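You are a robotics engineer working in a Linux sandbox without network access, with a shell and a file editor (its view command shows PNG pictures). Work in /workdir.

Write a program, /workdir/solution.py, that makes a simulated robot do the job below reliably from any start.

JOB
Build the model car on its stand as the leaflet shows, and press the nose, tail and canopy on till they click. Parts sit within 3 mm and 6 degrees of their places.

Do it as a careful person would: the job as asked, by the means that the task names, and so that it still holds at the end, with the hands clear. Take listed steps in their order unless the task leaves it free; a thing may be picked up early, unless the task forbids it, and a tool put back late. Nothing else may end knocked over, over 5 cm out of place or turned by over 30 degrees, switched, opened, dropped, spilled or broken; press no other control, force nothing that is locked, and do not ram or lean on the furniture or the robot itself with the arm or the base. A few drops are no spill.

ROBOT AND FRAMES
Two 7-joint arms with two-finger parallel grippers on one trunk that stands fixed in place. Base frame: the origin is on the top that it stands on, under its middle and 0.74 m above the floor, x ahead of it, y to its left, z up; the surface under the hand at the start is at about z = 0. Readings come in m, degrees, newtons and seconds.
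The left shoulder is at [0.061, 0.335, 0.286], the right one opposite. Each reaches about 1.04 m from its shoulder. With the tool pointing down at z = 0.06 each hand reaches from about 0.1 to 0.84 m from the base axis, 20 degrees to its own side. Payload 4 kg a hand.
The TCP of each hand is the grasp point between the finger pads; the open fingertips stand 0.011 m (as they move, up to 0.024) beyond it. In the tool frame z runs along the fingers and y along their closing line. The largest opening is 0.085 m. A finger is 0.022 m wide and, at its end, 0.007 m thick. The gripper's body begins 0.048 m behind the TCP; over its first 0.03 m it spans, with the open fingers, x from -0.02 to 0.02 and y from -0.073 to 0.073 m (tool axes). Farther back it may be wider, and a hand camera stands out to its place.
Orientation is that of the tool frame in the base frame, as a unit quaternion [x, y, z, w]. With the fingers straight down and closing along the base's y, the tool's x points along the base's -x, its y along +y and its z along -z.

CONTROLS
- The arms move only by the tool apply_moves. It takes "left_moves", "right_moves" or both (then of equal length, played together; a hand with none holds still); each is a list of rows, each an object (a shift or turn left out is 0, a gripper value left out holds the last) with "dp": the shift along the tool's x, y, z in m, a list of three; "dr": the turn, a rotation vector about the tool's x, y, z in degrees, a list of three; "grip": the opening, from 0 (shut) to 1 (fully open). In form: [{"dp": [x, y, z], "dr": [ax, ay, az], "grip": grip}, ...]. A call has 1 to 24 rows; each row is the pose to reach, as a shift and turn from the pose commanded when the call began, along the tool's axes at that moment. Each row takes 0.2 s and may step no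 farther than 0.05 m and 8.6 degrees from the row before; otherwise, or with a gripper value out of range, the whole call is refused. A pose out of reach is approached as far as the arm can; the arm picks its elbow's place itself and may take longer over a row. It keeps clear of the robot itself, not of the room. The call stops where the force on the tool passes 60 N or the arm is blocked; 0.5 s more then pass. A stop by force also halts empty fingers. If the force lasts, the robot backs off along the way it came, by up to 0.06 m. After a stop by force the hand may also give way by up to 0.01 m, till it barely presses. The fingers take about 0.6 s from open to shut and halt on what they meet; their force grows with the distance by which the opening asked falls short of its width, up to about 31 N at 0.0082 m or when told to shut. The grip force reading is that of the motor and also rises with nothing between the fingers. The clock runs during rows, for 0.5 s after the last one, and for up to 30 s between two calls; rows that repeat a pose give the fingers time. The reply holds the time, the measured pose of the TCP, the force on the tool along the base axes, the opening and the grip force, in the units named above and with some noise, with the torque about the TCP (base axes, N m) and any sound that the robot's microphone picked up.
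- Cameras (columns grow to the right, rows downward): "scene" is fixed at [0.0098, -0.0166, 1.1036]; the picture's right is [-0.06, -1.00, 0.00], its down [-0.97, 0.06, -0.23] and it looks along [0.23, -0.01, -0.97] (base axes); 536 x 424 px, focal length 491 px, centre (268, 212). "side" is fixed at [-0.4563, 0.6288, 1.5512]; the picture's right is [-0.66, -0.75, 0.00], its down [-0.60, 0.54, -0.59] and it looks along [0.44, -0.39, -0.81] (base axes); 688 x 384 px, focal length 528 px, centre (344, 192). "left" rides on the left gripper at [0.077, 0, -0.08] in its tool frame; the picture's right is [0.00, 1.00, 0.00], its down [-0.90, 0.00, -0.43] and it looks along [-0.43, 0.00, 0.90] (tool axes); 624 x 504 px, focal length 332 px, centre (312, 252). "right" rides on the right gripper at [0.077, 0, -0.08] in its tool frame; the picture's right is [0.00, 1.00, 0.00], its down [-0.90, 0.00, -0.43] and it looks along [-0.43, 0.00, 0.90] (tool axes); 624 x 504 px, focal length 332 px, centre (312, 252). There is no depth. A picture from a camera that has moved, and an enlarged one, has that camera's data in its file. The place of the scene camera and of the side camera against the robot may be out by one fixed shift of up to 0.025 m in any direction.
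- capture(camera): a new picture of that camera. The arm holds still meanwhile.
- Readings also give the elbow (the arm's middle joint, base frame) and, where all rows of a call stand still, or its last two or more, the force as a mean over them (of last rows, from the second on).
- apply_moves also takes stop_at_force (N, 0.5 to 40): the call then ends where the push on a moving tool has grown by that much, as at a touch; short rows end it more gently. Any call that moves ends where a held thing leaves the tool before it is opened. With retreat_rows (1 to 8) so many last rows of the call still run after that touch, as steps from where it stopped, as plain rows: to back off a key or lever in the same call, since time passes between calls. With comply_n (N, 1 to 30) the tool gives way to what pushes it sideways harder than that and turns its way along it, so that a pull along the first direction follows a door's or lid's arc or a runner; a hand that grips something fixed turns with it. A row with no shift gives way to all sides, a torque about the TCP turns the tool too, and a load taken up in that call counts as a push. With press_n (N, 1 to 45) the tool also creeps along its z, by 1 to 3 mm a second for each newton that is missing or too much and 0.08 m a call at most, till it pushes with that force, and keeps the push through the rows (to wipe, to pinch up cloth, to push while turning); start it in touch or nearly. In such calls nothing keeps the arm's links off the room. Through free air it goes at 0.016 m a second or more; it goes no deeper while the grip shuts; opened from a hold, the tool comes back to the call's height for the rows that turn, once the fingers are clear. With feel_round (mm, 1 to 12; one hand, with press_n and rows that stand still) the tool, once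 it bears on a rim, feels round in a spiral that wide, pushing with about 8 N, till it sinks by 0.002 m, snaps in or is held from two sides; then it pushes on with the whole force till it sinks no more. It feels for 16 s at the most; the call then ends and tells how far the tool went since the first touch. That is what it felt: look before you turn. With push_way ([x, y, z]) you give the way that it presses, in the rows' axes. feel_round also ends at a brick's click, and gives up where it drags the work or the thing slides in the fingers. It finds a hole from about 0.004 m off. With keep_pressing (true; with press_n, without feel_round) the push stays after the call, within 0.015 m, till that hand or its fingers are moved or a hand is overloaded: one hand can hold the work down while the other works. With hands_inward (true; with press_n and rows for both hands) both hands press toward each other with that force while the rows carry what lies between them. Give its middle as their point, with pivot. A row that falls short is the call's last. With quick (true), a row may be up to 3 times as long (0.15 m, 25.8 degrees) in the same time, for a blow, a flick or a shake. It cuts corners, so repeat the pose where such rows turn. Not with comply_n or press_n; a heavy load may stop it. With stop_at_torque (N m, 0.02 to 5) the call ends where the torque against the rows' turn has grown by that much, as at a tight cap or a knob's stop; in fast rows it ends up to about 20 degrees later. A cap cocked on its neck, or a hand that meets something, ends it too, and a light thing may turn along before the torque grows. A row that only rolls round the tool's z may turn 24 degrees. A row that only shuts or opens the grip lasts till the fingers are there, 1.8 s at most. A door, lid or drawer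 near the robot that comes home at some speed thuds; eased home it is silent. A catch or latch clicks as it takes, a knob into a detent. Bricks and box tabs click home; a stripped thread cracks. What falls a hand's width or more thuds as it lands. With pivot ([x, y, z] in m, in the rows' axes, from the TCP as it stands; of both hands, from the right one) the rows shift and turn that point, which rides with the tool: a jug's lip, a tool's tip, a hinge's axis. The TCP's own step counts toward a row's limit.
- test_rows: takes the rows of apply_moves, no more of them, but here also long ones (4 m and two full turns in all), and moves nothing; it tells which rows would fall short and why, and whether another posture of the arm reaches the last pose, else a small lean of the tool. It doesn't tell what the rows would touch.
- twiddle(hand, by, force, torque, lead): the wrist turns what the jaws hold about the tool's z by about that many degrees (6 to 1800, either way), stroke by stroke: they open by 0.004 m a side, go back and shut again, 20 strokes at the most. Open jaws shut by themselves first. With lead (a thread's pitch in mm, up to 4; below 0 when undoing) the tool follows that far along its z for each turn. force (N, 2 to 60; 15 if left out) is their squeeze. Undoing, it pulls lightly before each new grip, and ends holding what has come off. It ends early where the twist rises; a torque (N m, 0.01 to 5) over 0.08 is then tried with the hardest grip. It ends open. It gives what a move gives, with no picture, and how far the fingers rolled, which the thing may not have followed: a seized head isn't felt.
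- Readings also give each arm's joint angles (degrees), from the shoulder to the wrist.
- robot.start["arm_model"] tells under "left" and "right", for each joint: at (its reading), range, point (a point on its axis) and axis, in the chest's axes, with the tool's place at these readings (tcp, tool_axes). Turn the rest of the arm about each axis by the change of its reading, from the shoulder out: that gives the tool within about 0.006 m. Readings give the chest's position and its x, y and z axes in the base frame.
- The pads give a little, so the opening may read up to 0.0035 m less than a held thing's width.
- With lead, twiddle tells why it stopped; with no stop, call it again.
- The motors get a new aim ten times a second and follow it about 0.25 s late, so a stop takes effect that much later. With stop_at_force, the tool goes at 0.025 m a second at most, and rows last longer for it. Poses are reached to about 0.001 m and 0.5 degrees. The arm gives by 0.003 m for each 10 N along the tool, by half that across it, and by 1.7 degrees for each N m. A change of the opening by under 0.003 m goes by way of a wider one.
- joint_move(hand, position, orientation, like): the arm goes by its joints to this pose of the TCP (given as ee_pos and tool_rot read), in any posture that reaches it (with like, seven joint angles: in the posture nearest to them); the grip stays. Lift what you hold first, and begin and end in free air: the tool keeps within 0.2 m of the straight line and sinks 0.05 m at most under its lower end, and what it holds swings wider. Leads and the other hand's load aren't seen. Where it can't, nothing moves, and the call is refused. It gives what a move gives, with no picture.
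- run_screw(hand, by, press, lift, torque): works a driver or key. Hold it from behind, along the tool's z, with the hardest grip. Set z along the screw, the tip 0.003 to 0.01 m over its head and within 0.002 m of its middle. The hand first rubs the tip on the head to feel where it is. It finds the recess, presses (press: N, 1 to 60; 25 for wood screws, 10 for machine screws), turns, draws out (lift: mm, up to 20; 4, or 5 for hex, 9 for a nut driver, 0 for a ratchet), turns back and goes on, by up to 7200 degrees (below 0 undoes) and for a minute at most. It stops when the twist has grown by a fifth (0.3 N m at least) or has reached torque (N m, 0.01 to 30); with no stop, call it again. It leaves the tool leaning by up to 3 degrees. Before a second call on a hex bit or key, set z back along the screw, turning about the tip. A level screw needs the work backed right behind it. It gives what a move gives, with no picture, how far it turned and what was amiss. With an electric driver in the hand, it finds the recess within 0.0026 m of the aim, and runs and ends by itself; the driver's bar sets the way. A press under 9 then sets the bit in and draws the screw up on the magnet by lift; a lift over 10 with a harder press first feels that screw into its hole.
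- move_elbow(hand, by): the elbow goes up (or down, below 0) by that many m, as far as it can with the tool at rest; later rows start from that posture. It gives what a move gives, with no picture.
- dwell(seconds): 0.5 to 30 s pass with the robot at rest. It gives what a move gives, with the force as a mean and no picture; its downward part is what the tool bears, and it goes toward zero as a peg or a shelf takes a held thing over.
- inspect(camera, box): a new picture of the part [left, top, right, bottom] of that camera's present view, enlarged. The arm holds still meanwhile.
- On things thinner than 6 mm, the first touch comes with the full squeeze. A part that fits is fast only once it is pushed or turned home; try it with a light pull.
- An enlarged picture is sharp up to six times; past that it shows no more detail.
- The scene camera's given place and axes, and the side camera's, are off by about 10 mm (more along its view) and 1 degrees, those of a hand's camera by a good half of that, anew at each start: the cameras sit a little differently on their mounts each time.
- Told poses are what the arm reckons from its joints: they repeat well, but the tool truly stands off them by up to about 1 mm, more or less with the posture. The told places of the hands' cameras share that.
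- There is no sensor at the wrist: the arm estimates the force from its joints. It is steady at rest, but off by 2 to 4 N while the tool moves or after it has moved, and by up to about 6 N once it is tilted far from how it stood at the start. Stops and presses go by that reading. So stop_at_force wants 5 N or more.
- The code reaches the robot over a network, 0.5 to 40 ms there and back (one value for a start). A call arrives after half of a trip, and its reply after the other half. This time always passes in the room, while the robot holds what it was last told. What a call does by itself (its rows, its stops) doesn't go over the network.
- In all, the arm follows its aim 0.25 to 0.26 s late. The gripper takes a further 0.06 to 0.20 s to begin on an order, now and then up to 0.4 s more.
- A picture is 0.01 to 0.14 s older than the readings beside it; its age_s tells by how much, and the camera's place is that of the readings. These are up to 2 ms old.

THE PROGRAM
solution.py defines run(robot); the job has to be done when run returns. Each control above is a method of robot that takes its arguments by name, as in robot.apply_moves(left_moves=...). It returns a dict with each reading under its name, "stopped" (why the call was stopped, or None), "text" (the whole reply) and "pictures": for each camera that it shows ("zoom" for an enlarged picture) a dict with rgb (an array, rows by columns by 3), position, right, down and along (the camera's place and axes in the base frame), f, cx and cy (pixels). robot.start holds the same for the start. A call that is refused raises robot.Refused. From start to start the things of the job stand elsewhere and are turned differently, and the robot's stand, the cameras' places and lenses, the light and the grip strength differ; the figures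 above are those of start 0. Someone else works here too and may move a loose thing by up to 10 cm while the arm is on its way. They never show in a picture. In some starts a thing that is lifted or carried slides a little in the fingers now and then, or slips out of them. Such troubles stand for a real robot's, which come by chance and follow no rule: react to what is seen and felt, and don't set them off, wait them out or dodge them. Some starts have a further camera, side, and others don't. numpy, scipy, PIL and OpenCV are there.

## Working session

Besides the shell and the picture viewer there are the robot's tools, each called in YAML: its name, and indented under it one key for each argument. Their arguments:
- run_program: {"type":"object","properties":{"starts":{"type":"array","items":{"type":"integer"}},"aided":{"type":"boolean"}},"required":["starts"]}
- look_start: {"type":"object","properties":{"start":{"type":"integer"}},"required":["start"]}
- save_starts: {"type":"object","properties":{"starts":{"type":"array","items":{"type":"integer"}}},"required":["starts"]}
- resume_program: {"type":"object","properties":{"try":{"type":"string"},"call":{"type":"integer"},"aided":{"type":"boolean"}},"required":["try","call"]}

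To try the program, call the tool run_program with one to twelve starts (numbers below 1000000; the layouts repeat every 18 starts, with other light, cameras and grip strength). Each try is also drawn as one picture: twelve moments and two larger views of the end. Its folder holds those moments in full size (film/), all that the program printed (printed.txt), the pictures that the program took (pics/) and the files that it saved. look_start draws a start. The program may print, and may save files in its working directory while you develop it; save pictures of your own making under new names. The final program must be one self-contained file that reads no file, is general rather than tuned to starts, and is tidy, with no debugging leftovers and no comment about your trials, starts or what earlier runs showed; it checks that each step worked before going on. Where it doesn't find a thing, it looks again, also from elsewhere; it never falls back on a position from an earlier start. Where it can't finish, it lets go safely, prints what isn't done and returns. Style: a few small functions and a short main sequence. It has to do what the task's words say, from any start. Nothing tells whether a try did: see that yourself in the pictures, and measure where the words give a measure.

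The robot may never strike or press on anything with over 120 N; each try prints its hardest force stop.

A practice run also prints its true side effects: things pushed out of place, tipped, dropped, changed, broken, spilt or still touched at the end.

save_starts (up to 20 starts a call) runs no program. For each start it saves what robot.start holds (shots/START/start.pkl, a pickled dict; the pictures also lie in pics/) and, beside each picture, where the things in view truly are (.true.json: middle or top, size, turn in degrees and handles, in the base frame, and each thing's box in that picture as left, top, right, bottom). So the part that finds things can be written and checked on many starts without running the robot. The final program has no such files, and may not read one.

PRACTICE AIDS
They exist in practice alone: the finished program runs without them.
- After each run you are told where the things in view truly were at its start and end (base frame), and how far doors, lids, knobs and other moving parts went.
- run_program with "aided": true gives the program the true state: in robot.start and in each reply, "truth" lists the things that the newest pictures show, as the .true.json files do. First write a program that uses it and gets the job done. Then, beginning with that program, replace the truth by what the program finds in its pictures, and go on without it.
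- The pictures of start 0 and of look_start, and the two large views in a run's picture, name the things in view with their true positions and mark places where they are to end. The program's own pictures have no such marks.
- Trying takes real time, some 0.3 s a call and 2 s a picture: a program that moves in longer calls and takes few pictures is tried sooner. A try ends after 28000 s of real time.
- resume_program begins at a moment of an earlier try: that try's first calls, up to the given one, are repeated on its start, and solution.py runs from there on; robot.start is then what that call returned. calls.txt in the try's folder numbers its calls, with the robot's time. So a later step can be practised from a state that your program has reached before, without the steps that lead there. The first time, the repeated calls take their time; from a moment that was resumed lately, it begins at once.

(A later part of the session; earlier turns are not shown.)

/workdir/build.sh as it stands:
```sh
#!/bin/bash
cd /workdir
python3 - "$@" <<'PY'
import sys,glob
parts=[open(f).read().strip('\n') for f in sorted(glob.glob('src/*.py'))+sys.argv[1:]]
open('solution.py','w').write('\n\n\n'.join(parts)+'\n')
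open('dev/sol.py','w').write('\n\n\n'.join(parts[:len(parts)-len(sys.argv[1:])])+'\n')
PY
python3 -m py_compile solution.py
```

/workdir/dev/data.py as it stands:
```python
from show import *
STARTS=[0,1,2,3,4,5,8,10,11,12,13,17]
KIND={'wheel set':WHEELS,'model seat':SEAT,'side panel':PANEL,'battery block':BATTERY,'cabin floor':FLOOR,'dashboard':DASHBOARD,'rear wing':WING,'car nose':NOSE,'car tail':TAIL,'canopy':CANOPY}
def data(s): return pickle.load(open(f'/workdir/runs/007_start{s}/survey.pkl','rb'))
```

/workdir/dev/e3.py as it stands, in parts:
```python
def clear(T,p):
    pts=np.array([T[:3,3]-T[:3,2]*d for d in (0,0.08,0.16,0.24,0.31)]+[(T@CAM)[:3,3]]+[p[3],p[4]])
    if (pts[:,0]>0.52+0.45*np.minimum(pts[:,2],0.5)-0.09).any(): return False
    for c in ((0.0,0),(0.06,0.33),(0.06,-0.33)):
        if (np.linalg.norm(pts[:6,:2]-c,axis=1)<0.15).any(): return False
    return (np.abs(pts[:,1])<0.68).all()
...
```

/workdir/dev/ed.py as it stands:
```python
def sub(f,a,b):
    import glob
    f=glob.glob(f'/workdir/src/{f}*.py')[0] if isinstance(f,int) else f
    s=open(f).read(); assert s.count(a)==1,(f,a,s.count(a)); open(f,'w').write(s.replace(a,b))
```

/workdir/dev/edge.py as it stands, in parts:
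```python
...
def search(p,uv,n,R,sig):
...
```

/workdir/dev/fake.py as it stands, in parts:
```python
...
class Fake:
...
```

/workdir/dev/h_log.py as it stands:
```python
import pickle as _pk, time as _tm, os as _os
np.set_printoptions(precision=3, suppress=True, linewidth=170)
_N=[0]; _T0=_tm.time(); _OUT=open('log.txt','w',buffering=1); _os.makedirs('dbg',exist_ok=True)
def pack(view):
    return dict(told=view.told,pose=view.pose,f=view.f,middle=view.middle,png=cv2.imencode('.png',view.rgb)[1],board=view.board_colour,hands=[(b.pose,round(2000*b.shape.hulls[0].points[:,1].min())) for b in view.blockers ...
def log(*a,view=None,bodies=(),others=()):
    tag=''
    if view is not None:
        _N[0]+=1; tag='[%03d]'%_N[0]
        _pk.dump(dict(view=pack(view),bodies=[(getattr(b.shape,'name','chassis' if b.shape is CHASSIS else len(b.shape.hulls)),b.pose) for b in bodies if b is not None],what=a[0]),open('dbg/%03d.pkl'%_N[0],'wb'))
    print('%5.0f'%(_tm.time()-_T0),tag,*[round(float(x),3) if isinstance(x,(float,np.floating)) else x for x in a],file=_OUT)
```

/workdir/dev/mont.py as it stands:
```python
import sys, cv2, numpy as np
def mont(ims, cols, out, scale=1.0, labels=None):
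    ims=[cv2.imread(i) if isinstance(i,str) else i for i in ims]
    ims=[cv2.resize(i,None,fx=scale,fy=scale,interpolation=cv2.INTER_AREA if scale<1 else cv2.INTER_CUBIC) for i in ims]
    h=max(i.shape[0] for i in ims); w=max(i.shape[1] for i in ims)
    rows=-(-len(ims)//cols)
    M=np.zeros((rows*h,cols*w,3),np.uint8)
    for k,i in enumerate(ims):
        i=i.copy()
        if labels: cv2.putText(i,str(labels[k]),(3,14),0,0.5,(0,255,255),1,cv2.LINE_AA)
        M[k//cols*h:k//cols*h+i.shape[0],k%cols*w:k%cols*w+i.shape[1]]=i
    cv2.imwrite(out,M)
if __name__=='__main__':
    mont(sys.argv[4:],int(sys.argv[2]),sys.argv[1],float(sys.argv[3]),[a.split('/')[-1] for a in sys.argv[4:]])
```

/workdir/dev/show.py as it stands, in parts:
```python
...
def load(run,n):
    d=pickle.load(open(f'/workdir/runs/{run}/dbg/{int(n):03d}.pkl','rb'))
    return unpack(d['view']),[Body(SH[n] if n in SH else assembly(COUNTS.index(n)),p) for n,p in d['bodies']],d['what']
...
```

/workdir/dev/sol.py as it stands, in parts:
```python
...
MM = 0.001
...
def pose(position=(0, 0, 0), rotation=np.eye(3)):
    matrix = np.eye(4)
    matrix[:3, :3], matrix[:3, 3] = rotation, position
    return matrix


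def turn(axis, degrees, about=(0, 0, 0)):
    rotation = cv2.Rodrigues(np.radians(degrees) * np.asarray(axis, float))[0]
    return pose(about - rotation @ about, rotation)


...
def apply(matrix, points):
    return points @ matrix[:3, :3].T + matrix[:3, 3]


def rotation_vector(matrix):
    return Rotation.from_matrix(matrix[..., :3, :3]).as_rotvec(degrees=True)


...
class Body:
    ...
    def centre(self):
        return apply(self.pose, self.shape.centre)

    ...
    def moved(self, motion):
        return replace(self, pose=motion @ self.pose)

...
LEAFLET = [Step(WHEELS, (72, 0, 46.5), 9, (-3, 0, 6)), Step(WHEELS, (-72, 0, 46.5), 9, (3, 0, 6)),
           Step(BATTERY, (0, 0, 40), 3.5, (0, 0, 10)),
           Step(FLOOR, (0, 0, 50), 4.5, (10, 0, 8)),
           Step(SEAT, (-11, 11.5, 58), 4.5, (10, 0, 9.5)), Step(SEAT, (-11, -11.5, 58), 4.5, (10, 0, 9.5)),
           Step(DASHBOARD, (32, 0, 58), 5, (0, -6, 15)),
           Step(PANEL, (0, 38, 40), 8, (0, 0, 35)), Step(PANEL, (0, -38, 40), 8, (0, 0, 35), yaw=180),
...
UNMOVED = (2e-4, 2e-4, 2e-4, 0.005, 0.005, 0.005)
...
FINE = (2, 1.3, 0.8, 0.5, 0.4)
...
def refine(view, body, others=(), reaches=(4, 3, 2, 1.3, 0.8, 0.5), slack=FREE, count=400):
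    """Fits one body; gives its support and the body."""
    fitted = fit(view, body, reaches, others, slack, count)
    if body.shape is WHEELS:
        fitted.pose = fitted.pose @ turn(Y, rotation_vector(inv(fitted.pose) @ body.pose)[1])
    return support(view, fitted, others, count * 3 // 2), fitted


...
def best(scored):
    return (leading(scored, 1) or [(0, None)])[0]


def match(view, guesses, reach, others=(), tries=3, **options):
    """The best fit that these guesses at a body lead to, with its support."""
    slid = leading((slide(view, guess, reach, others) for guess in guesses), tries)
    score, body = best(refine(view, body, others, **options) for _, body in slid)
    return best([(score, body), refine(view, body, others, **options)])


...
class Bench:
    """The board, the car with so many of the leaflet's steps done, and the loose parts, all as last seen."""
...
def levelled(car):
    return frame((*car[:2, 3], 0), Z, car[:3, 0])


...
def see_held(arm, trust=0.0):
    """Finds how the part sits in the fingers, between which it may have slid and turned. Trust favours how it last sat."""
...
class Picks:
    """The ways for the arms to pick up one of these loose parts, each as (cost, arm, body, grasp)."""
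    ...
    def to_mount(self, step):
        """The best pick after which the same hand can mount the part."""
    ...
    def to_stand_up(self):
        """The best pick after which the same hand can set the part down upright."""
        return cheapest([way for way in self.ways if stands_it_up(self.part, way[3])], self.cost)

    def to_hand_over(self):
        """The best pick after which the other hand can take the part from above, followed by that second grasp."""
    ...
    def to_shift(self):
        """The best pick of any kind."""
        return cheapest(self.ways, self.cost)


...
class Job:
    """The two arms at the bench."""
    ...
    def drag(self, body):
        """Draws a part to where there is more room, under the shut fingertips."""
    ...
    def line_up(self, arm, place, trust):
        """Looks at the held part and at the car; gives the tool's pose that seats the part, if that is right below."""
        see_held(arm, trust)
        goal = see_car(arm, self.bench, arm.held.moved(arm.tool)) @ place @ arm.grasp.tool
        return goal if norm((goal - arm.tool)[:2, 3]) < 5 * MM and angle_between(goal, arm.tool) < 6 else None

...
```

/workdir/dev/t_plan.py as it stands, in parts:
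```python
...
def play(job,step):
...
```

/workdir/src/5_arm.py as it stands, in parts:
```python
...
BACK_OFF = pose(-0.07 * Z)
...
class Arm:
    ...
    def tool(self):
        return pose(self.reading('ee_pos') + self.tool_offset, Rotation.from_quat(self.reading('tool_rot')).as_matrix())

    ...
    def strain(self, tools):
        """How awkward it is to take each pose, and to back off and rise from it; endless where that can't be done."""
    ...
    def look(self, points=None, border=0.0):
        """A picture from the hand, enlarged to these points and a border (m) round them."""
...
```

```bash
cd /workdir && cat > dev/t_held3.py <<'E'
from show import *
import re
cases=[('027_start73',127,128),('027_start76',99,100),('027_start77',90,91),('027_start77',91,93),('021_start70',128,129),('019_start28',131,133),('019_start40',141,143),('027_start72',81,82),('018_start35',74,75),('019_start30',142,143)]
for R,a,b in cases:
    while load(R,a)[2]!='held': a-=1
    v0,(b0,),_=load(R,a); view,(b1,),_=load(R,b); tool=view.blockers[0].pose
    body=b0.moved(tool@inv(v0.blockers[0].pose)); pads=apply(tool,0.015*Z)
    turns=[turn(tool[:3,1],an,pads) for an in (-6,0,6)]
    guesses = [body.moved(pose(depth * MM * tool[:3, 2]) @ turned) for turned in turns for depth in (-4, 0, 4, 8)]
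    print(R,a,b,body.shape.name)
    for n,(s,f) in (('unm',refine(view, body, reaches=FINE[2:], slack=UNMOVED)),('fine',refine(view,body,reaches=FINE)),('match',match(view,guesses,0.01))):
        print('   %5s %.2f'%(n,s),(f.centre-body.centre)@tool[:3,:3]/MM,(apply(f.pose@inv(body.pose),pads)-pads)@tool[:3,:3]/MM,rotation_vector(f.pose@inv(body.pose))@tool[:3,:3])
E
OMP_NUM_THREADS=1 python3 dev/t_held3.py; grep -E "\[09[78]\]|\[099\]|\[10[01]\]" runs/027_start76/log.txt; python3 dev/show.py 027_start76 3 0.7 98 99 100 027_start77:90 027_start77:91 027_start77:93
```

```text
027_start73 127 128 canopy
     unm 0.62 [ 0.014  0.006 -0.009] [ 0.013  0.001 -0.013] [-0.002  0.006 -0.008]
    fine 0.61 [ 0.138  0.065 -0.098] [ 0.129 -0.043 -0.141] [-0.162  0.072 -0.148]
   match 0.61 [-0.    -0.002 -0.   ] [-0.  0.  0.] [ 0.003 -0.     0.002]
027_start76 99 100 side panel
     unm 0.76 [-0.046 -0.015  0.006] [-0.093  0.012  0.011] [0.059 0.096 0.039]
    fine 0.80 [ 0.204 -0.465 -0.151] [ 0.024  0.016 -0.102] [1.051 0.321 0.707]
   match 0.84 [ 0.505 -1.431 -0.187] [ 0.249 -1.26  -0.157] [0.531 0.368 2.402]
027_start77 89 91 dashboard
     unm 0.81 [0.062 0.038 0.042] [0.062 0.038 0.042] [-0.012  0.017  0.008]
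    fine 0.80 [ 2.886 -0.62  -3.758] [ 2.893 -0.615 -3.753] [ 0.753 -1.689  0.652]
   match 0.81 [ 3.207  0.987 -4.149] [ 3.215  0.991 -4.143] [ 0.646 -1.944  0.44 ]
027_start77 91 93 dashboard
     unm 0.57 [0.016 0.016 0.013] [0.014 0.016 0.012] [ 0.028 -0.012 -0.043]
    fine 0.67 [-2.142 -0.147  2.921] [-2.023 -0.267  2.981] [1.11  1.519 0.831]
   match 0.82 [-2.688 -1.015  3.605] [-2.583 -0.895  3.711] [-1.072  1.711 -0.881]
021_start70 128 129 canopy
     unm 0.18 [ 0.004 -0.087  0.005] [ 0.002 -0.086  0.004] [ 0.005 -0.021 -0.024]
    fine 0.24 [ 0.317 -0.173 -0.872] [ 0.139 -0.008 -0.963] [-1.518 -1.881 -0.442]
   match 0.46 [-1.585 -2.309  5.963] [-2.102 -2.137  5.683] [-2.695 -5.512  1.595]
019_start28 125 133 tail
     unm 0.04 [ 0.015 -0.009  0.015] [ 0.016 -0.009  0.015] [ 0.002 -0.012 -0.01 ]
    fine 0.09 [-0.824 -0.283  1.147] [-0.819 -0.381  1.148] [-0.803 -0.043 -1.032]
   match 0.25 [-56.941  20.523  66.394] [-56.989  20.249  66.389] [-2.511  0.466 -1.384]
019_start40 135 143 tail
     unm 0.10 [-0.002 -0.02  -0.001] [-0.002 -0.02  -0.001] [-0.002  0.002 -0.017]
    fine 0.12 [-0.959 -0.136  0.478] [-1.139  0.096  0.472] [ 2.465  1.902 -0.103]
   match 0.33 [-17.011  -4.572  -0.96 ] [-16.56   -3.84   -0.922] [ 7.578 -4.846  3.611]
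027_start72 81 82 seat
     unm 0.61 [0.004 0.009 0.006] [0.002 0.008 0.007] [-0.005  0.004 -0.008]
    fine 0.60 [0.04  0.042 0.011] [ 0.007  0.04  -0.002] [ 0.061  0.007 -0.168]
   match 0.66 [ 0.731 -1.533  1.843] [ 0.282 -0.613  0.785] [3.47  5.823 3.594]
018_start35 74 75 seat
     unm 0.42 [-0.047  0.026 -0.031] [-0.05   0.032 -0.037] [0.026 0.022 0.009]
    fine 0.84 [-0.806 -0.201  0.001] [-0.632  0.255 -0.221] [1.487 0.255 1.687]
   match 0.89 [ 1.655  0.932 -3.161] [ 1.552  0.631 -2.995] [-1.472  0.461 -0.086]
019_start30 142 143 rear wing
     unm 0.08 [-0.006 -0.008 -0.017] [-0.001 -0.008 -0.017] [ 0.005 -0.032  0.007]
    fine 0.83 [ 0.954  1.083 -2.202] [ 0.745  1.114 -2.182] [0.187 1.275 0.039]
   match 0.85 [ 0.911  1.061 -2.149] [ 0.705  1.095 -2.129] [0.213 1.252 0.079]
  779 [097] before pick 0.888 [-0.252 -0.649  0.174] [-0.043  0.097  0.157]
  791 [098] held 0.891 [ 5.318 -3.156  4.754] [0.997 6.805 1.611]
  792 [099] held 0.91 [-1.977  0.578  2.521] [ 0.033  0.072 -0.575]
  802 [100] held 1.011 [-2.966  2.172 -6.378] [-1.916 -6.944 -0.997]
  824 [101] before pick 1.013 [-0.21   0.263 -0.231] [ 0.058 -0.133 -0.073]
```

View /workdir/v/a.png

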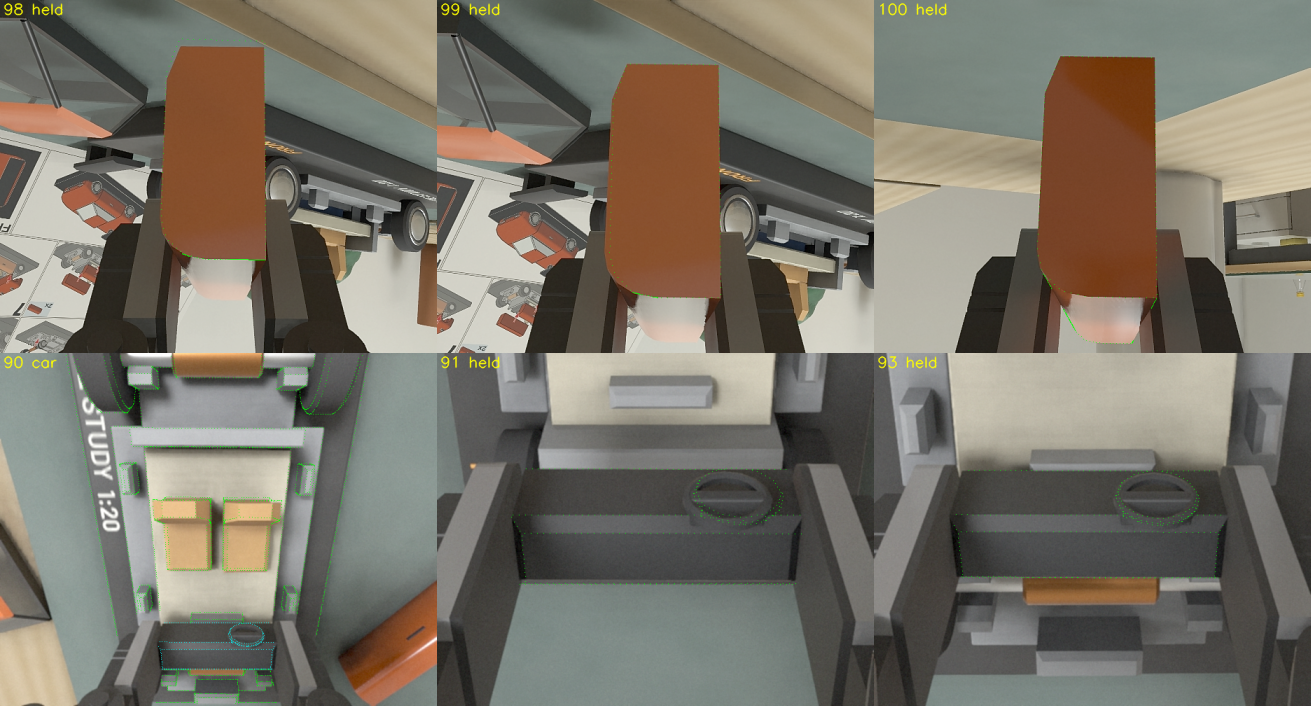

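```bash
cd /workdir && PYTHONPATH=dev python3 - <<'E'
from ed import sub
sub(6,"0.04 < spot[0]","-0.06 < spot[0]")
sub(6,"def see_held(arm, trust=0.0):","def see_held(arm, trust=0.02):")
sub(6,"(((0, 6, 0), 0.65), ((24, 90, 18), 0.45))","(((0, 6, 0), 0.62), ((24, 90, 18), 0.42))")
sub(6,"""        score, seen = best([refine(view, body, reaches=FINE), match(view, guesses, 0.01, tries=3 + len(turns) // 4)])
        if trust and score < unmoved_score + trust:
""","""        slid_score, slid = match(view, guesses, 0.01, tries=3 + len(turns) // 4)
        score, seen = best([refine(view, body, reaches=FINE), (slid_score - 0.04, slid)])
        if score < unmoved_score + trust:
""")
sub(8,"self.line_up(arm, place, 0))","self.line_up(arm, place, 0.02))")
sub(1,'''    """A step did not work; it may be tried again after a new look."""
''','''    """A step did not work; it may be tried again after a new look. The weight tells how much to shun the same way."""
    weight = 1
''')
sub(1,'''    """The arm could not make a move, though nothing stopped it."""
''','''    """The arm could not make a move, though nothing stopped it."""
    weight = 3
''')
sub(8,"self.working.troubles.append(self.working.goal)","self.working.troubles += [self.working.goal] * setback.weight")
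sub(5,"""        return costs + 6 * (1 + tools[:, 2, 2]) + 40 * np.maximum(-self.side * tools[:, 1, 3] - 0.1, 0)
""","""        costs += 6 * (1 + tools[:, 2, 2]) + 40 * np.maximum(-self.side * tools[:, 1, 3] - 0.1, 0)
        return np.where(costs < 32, costs, np.inf)
""")
sub(8,"ATTEMPTS = 16","ATTEMPTS = 20")
sub(8,"""                self.drag(bodies[0])
""","""                self.drag(bodies[0])
            for arm in self.arms:
                arm.troubles.clear()
""")
E
n=$(grep -n "DRAG" runs/027_start83/log.txt | head -1 | cut -d: -f1); sed -n "$((n-1)),$((n+40))p" runs/027_start83/log.txt | grep -v " elbow " | sed -E 's/ +/ /g; s/(\.[0-9]{3})[0-9]+/\1/g' | cut -c1-150; grep "found canopy" runs/027_start83/log.txt runs/021_start65/log.txt;  n=$(grep -n "DRAG" runs/027_start74/log.txt | head -1 | cut -d: -f1); sed -n "$((n-22)),$((n+10))p" runs/027_start74/log.txt | grep -v " elbow " | sed -E 's/ +/ /g; s/(\.[0-9]{3})[0-9]+/\1/g' | cut -c1-150; cat dev/t_plan.py dev/fake.py
```

```text
 1195 pressed -0.443 ['heard: snap']
 1216 DRAG left canopy [ 0.188 -0.345 0.024] [0. 0.03 0. ] [-0.25 -0.433 -0.866]
 1225 stopped left stopped in row 11 (left hand): the force on the tool changed by as much as was asked; the commanded pose now lies on the row's line
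 1229 dragged [-7.048 16.981 4.317] [-3.9 -7.8 14.4]
 1230 SETBACK the canopy cannot be gripped where it lies
 1235 [137] survey [ 0.306 -0.312 0. ] None
 1245 [138] found canopy 0.803 [ 0.182 -0.328 0.023] [0.057 0.234 0.97 ]
 1249 DRAG left canopy [ 0.182 -0.328 0.023] [-0.03 0.052 0. ] [-0.433 -0.25 -0.866]
 1257 stopped left stopped in row 10 (left hand): the force on the tool changed by as much as was asked; the commanded pose now lies on the row's line
 1260 dragged [-35.644 46.407 -4.083] [ 0.4 -4.7 3.6]
 1261 SETBACK the canopy cannot be gripped where it lies
 1266 [139] survey [ 0.306 -0.274 0. ] None
 1272 [140] found canopy 0.921 [ 0.156 -0.299 0.015] [0. 0. 1.]
 1273 PLAN canopy left 26.447 0.059 [ 0.501 0. -0.866] 0 755.9
 1280 [141] before pick 0.849 [-0.088 0.737 -0. ] [-0. -0. 0.113]
 1283 gripped 0.059 0.059 27.3 [-1.3 -0.6 0.2] [-0.126 0.461 -0.483]
 1285 [142] held 0.804 [ 0.998 -0.222 0.928] [-0.648 -0.018 0.019]
 1288 [143] held 0.693 [-0.381 -0.051 0.019] [ 0.181 -0.014 0.052]
 1291 [144] car 0.603 0.84 [-0.343 0.453 0.003] [0. 0. 0.218]
 1295 [145] held 0.789 [-0.112 0.018 -0.26 ] [-0.067 -0.011 0.016]
 1297 [146] car 0.561 0.758 [-0.064 -0.111 0.008] [0. 0. 0.]
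 1299 lowered 2.5 [-0.269 0.013 2.384] [-1.9 -1.2 1.2]
 1302 [147] car 0.605 0.876 [-0.153 -0.328 0.007] [ 0. 0. -0.007]
 1304 [148] mounted canopy 0.486 [-0.139 0.022 0.025] [-0.017 -0.008 0.178] 0.873 [0.057 0.247 2.027]
 1313 [149] car 0.637 0.863 [0.24 0.18 0.003] [-0. -0. -0.004]
 1314 [150] mounted canopy 0.884 [0.071 0.014 0.248] [-0.037 -0.037 0.116] 0.901 [0.21 0.01 0.572]
 1314 pressed -0.743 ['heard: snap']
 1317 PLAN rear wing right 1.298 0.024 [ 0. 0. -1.] 0 764.8
runs/027_start83/log.txt:  274 [014] found canopy 0.735 [ 0.188 -0.345  0.024] [0.055 0.292 0.955]
runs/027_start83/log.txt: 1245 [138] found canopy 0.803 [ 0.182 -0.328  0.023] [0.057 0.234 0.97 ]
runs/027_start83/log.txt: 1272 [140] found canopy 0.921 [ 0.156 -0.299  0.015] [0. 0. 1.]
runs/021_start65/log.txt:  124 [015] found canopy 0.786 [ 0.187 -0.345  0.025] [0.057 0.291 0.955]
 602 [048] before pick 0.82 [-0.306 -0.127 0. ] [-0. 0. -0.116]
 605 gripped 0.036 0.036 22.5 [-2.8 -0.6 1.8] [0.093 0.394 0.314]
 608 [049] held 0.898 [ 0.139 -0.699 -0.251] [-0.448 -0.151 -0.204]
 610 stopped left stopped in row 10 (left hand): the held thing left the tool; the commanded pose is now the measured one [-1.9 0.2 0.7] [0.35 0.294 0
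 610 SETBACK the battery block slipped out of the fingers
 614 [050] survey [0.35 0.294 0. ] None
 620 [051] found battery block 0.705 [0.371 0.328 0.017] [0. 0. 1.]
 621 PLAN battery block left 2.126 0.036 [ 0.001 0. -1. ] 0 266.8
 627 [052] before pick 0.939 [-0.114 0.226 0. ] [ 0. -0. 0.036]
 631 gripped 0.036 0.036 22.8 [-3.6 0.4 1.9] [0.086 0.208 0.015]
 634 [053] held 0.921 [-0.031 -0.527 0.129] [-0.222 -0.253 0.219]
 638 [054] held 0.903 [ 0.191 -0.22 -0.041] [ 0.059 0.033 -0.051]
 643 [055] car 0.715 0.893 [ 0.394 0.109 -0.018] [ 0. -0. -0.001]
 648 [056] held 0.903 [-0.216 0.038 -0.195] [ 0.002 -0.019 -0.02 ]
 651 [057] car 0.614 0.896 [ 0.194 -0.127 0.052] [ 0. -0. -0.013]
 653 lowered 0.5 [0.193 0.525 0.157] [-1.1 0.4 1.3]
 660 [058] car 0.723 0.841 [-0.34 0.46 0.045] [ 0. -0. 0.064]
 664 [059] mounted battery block 0.761 [ 0.115 -0.07 0.115] [-0.011 0.042 -0.662] 0.792 [ 0.121 -0.24 0.595]
 679 DRAG right cabin floor [0.154 0.405 0.008] [-0.026 0.015 0. ] [-0.433 0.25 -0.866]
 692 stopped right stopped in row 9 (right hand): the force on the tool changed by as much as was asked; the commanded pose now lies on the row's line
 695 dragged [-28.432 17.148 5.045] [ 3.2 -0.9 3.7]
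 697 SETBACK the cabin floor cannot be gripped where it lies
 698 swing [-18.392 3.656 0. 114.053 -0.002 62.295 18.389] [ 62.3 69.5 -30.4 34.5 -0.9 72. 78. ]
 705 [060] survey [0.305 0.416 0. ] None
 707 [061] found cabin floor 0.842 [0.134 0.416 0.008] [-0. -0. 1.]
from fake import *
from data import *
import time
def make(s):
    job=Job(Fake(s)); d=data(s); job.bench=Bench(d['views'][0]['car'])
    for r in pickle.load(open('/workdir/dev/close.pkl','rb')):
        if r[0]==s and job.bench.missing(KIND[r[1]['name']]) and all(norm(b.pose[:3,3]-r[3][:3,3])>.01 for b in job.bench.loose): job.bench.loose.append(Body(KIND[r[1]['name']],r[3]))
    return job
def tilt(g): return round(np.degrees(np.arccos(np.clip(-g.tool[2,2],-1,1))))
def play(job,step):
    B=job.bench; out=step.part.name[:5]+':'
    for k in range(5):
        picks=Picks(B,job.arms,[b for b in B.loose if b.shape is step.part])
        for nm,f in (('',lambda:picks.to_mount(step)),('UP',picks.to_stand_up),('HAND',picks.to_hand_over),('SHIFT',picks.to_shift),('SKEW',lambda:Picks(B,job.arms,list(picks.rooms),True).to_shift())):
            plan=f()
            if plan: break
        else:
            b=list(picks.rooms)[0]; B.loose.remove(b); d=plan_drag(B,job.arms,b)
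            if not d: return out+'NONE!!'
            B.loose.append(b.moved(pose(d[2]))); out+='DRAG '; continue
        arm,body,g,*sec=plan; out+=f'{nm}{arm.name[0]}{tilt(g)}/{g.cost:.0f}'
        B.loose.remove(body)
        if sec: arm=job.arms[arm.side>0]; g=sec[0]; out+=f'>{tilt(g)}/{g.cost:.0f}'
        arm.held=Body(step.part,inv(g.tool)); arm.held_width=g.width
        m=plan_mount(B,arm,step)
        if m: arm.held=None; return out+f' h{m[1]/MM:g}'
        b=plan_set_down(B,job.arms,arm); B.loose.append(b); arm.held=None; out+=f' down{b.pose[2,2]:.0f} '
    return out+'LOOP!!'
if __name__=='__main__':
  print({n:len(p.grasps) for n,p in KIND.items()})
  for s in map(int,sys.argv[1:]):
    job=make(s); t=time.time(); out=[]
    for step in LEAFLET:
        out.append(play(job,step)); job.bench.done+=1
    print(s,'%.0fs'%(time.time()-t),' | '.join(out),flush=True)
from show import *
class Fake:
    class Refused(Exception): pass
    def __init__(s,n): s.start=pickle.load(open(f'/workdir/shots/{n}/start.pkl','rb'))
```

```bash
cd /workdir && grep "elbow right" runs/027_start72/log.txt | tail -3; for r in 018_start18; do grep -A40 "PLAN canopy" runs/$r/log.txt | grep "elbow" | head -8; done; grep -h "elbow right" runs/027_start72/log.txt | awk '{print}' | sed -E 's/ +/ /g' | grep -E "\[ ?0.1[0-9]* -0.4[2-6]" | head -20
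```

```text
 1197    elbow right [ 0.331 -0.384  0.603] [ 0.231 -0.46   0.647]
 1229    elbow right [ 0.17  -0.21   0.674] [ 0.165 -0.207  0.674]
 1249    elbow right [ 0.086 -0.142  0.661] [ 0.161 -0.208  0.676]
  855    elbow right [ 0.139 -0.192  0.675] [ 0.16  -0.209  0.676]
  858    elbow left [0.088 0.347 0.705] [0.087 0.345 0.705]
  874    elbow left [ 0.218 -0.027  0.444] [ 0.154 -0.033  0.476]
  894    elbow left [0.26  0.263 0.65 ] [0.166 0.203 0.672]
  907    elbow left [0.202 0.167 0.647] [0.17  0.151 0.65 ]
  910    elbow right [ 0.203 -0.374  0.679] [ 0.144 -0.424  0.687]
  920    elbow right [ 0.317 -0.17   0.578] [ 0.177 -0.37   0.688]
  941    elbow right [ 0.078 -0.133  0.658] [ 0.16  -0.207  0.676]
 421 elbow right [ 0.237 -0.353 0.667] [ 0.144 -0.424 0.687]
 593 elbow right [ 0.225 -0.362 0.672] [ 0.145 -0.425 0.687]
 620 elbow right [ 0.225 -0.36 0.672] [ 0.145 -0.424 0.687]
 702 elbow right [ 0.236 -0.354 0.668] [ 0.145 -0.424 0.687]
 975 elbow right [ 0.237 -0.352 0.667] [ 0.144 -0.424 0.687]
 1165 elbow right [ 0.225 -0.359 0.672] [ 0.144 -0.424 0.687]
```

View /workdir/runs/027_start72/film/11_802s.png

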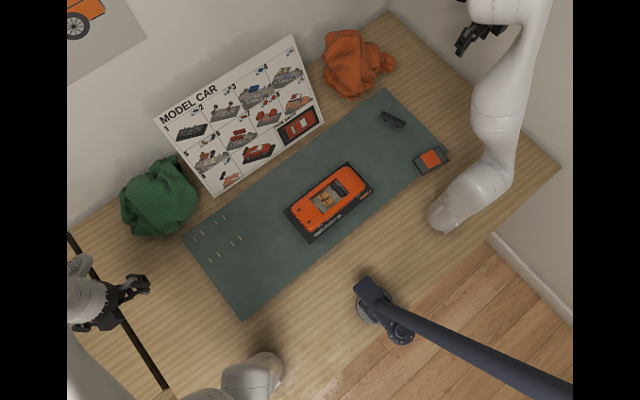

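```bash
cd /workdir && cat > dev/t_72.py <<'E'
from t_plan import *
import re
def case(R,name,done):
    L=open(f'/workdir/runs/{R}/log.txt').read().splitlines()
    n=[re.search(r'\[(\d{3})\]',l)[1] for l in L if 'found '+name in l and float(l.split(name)[1].split()[0])>0.55][0]
    c=[re.search(r'\[(\d{3})\]',l)[1] for l in L if '] car ' in l][0]
    job=Job(Fake(0)); job.bench=B=Bench(levelled(load(R,c)[1][0].pose)); B.done=done; body=load(R,n)[1][0]; step=LEAFLET[done]
    for k in range(5):
        B.loose=[body]; picks=Picks(B,job.arms,[body])
        plan=picks.to_mount(step) or picks.to_stand_up() or picks.to_hand_over() or picks.to_shift() or Picks(B,job.arms,[body],True).to_shift()
        print(R,k,plan and (plan[0].name,plan[0].strain(body.pose@plan[2].tool)),play(job,step),flush=True)
        if not plan or plan[0].side*body.centre[1]>0: break
        plan[0].troubles+=[body.pose@plan[2].tool@BACK_OFF]*3
case('027_start72','canopy',11); case('027_start83','canopy',11); case('021_start65','canopy',11); case('027_start74','cabin floor',3)
E
OMP_NUM_THREADS=1 ./build.sh dev/h_log.py && OMP_NUM_THREADS=1 python3 dev/t_72.py; grep -h "PLAN cabin\|DRAG" runs/0*_start{2,20,38,56}/log.txt 2>/dev/null
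```

```text
027_start72 0 ('left', array([16.366])) canop:l15/8 h4
027_start72 1 ('left', array([19.366])) canop:l15/8 h4
027_start72 2 ('right', array([5.506])) canop:UPr30/4 down1 r0/2 h4
027_start83 0 None canop:DRAG l30/26 h2.5
021_start65 0 ('left', array([12.978])) canop:SKEWl47/9 down1 l0/2 h4
021_start65 1 ('left', array([30.978])) canop:SKEWl47/9 down1 l0/2 h4
021_start65 2 None canop:DRAG l30/26 h2.5
027_start74 0 ('left', array([4.185])) cabin:UPl45/9 down1 l0/2 h0
 1214  PLAN cabin floor left 9.369 0.054 [-0.706  0.    -0.708] 0 906.1
 1238  PLAN cabin floor left 2.02 0.054 [ 0.001  0.    -1.   ] 0 939.9
  154  DRAG right cabin floor [0.152 0.403 0.008] [-0.026  0.015  0.   ] [-0.433  0.25  -0.866]
  181  DRAG left canopy [ 0.207 -0.236  0.027] [-0.1  0.   0. ] [-0.433 -0.25  -0.866]
  213  DRAG left nose [ 0.226 -0.123  0.029] [0.026 0.015 0.   ] [-0.  0. -1.]
  243  DRAG right tail [ 0.453 -0.151  0.033] [-0.052  0.03   0.   ] [ 0.  0. -1.]
  274  DRAG left battery block [0.327 0.547 0.005] [0.   0.03 0.  ] [-0.  0. -1.]
  292  DRAG right rear wing [ 0.331 -0.21   0.021] [0.03 0.   0.  ] [ 0.  0. -1.]
  318  DRAG right dashboard [0.163 0.182 0.01 ] [-0.026  0.015  0.   ] [-0.433  0.25  -0.866]
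  342  DRAG left seat [0.477 0.383 0.027] [0.03 0.   0.  ] [ 0.  0. -1.]
  382  DRAG left side panel [0.472 0.156 0.03 ] [-0.03  0.    0.  ] [-0.  0. -1.]
  411  DRAG left wheel set [0.3   0.401 0.029] [0.015 0.026 0.   ] [-0.  0. -1.]
  445  PLAN cabin floor left 9.369 0.054 [-0.706  0.    -0.708] 0 265.7
  467  PLAN cabin floor left 1.191 0.054 [ 0.001  0.    -1.   ] 0 293.1
  750  PLAN cabin floor right 1.191 0.054 [ 0.001  0.    -1.   ] 0 522.1
 1484  DRAG right side panel [0.22  0.104 0.02 ] [-0.087  0.05   0.   ] [-0.5    0.    -0.866]
  259  PLAN cabin floor left 9.369 0.054 [-0.706  0.    -0.708] 0 231.0
  281  PLAN cabin floor left 1.191 0.054 [ 0.001  0.    -1.   ] 0 256.3
  588  PLAN cabin floor left 9.369 0.054 [-0.706  0.    -0.708] 0 276.0
  618  PLAN cabin floor left 2.02 0.054 [ 0.001  0.    -1.   ] 0 305.6
  645  PLAN cabin floor left 4.738 0.054 [ 0.001  0.139 -0.99 ] 0 328.5
```

```bash
cd /workdir; ./build.sh dev/h_log.py && cp -r src src_028
```

```text
(no output)
```

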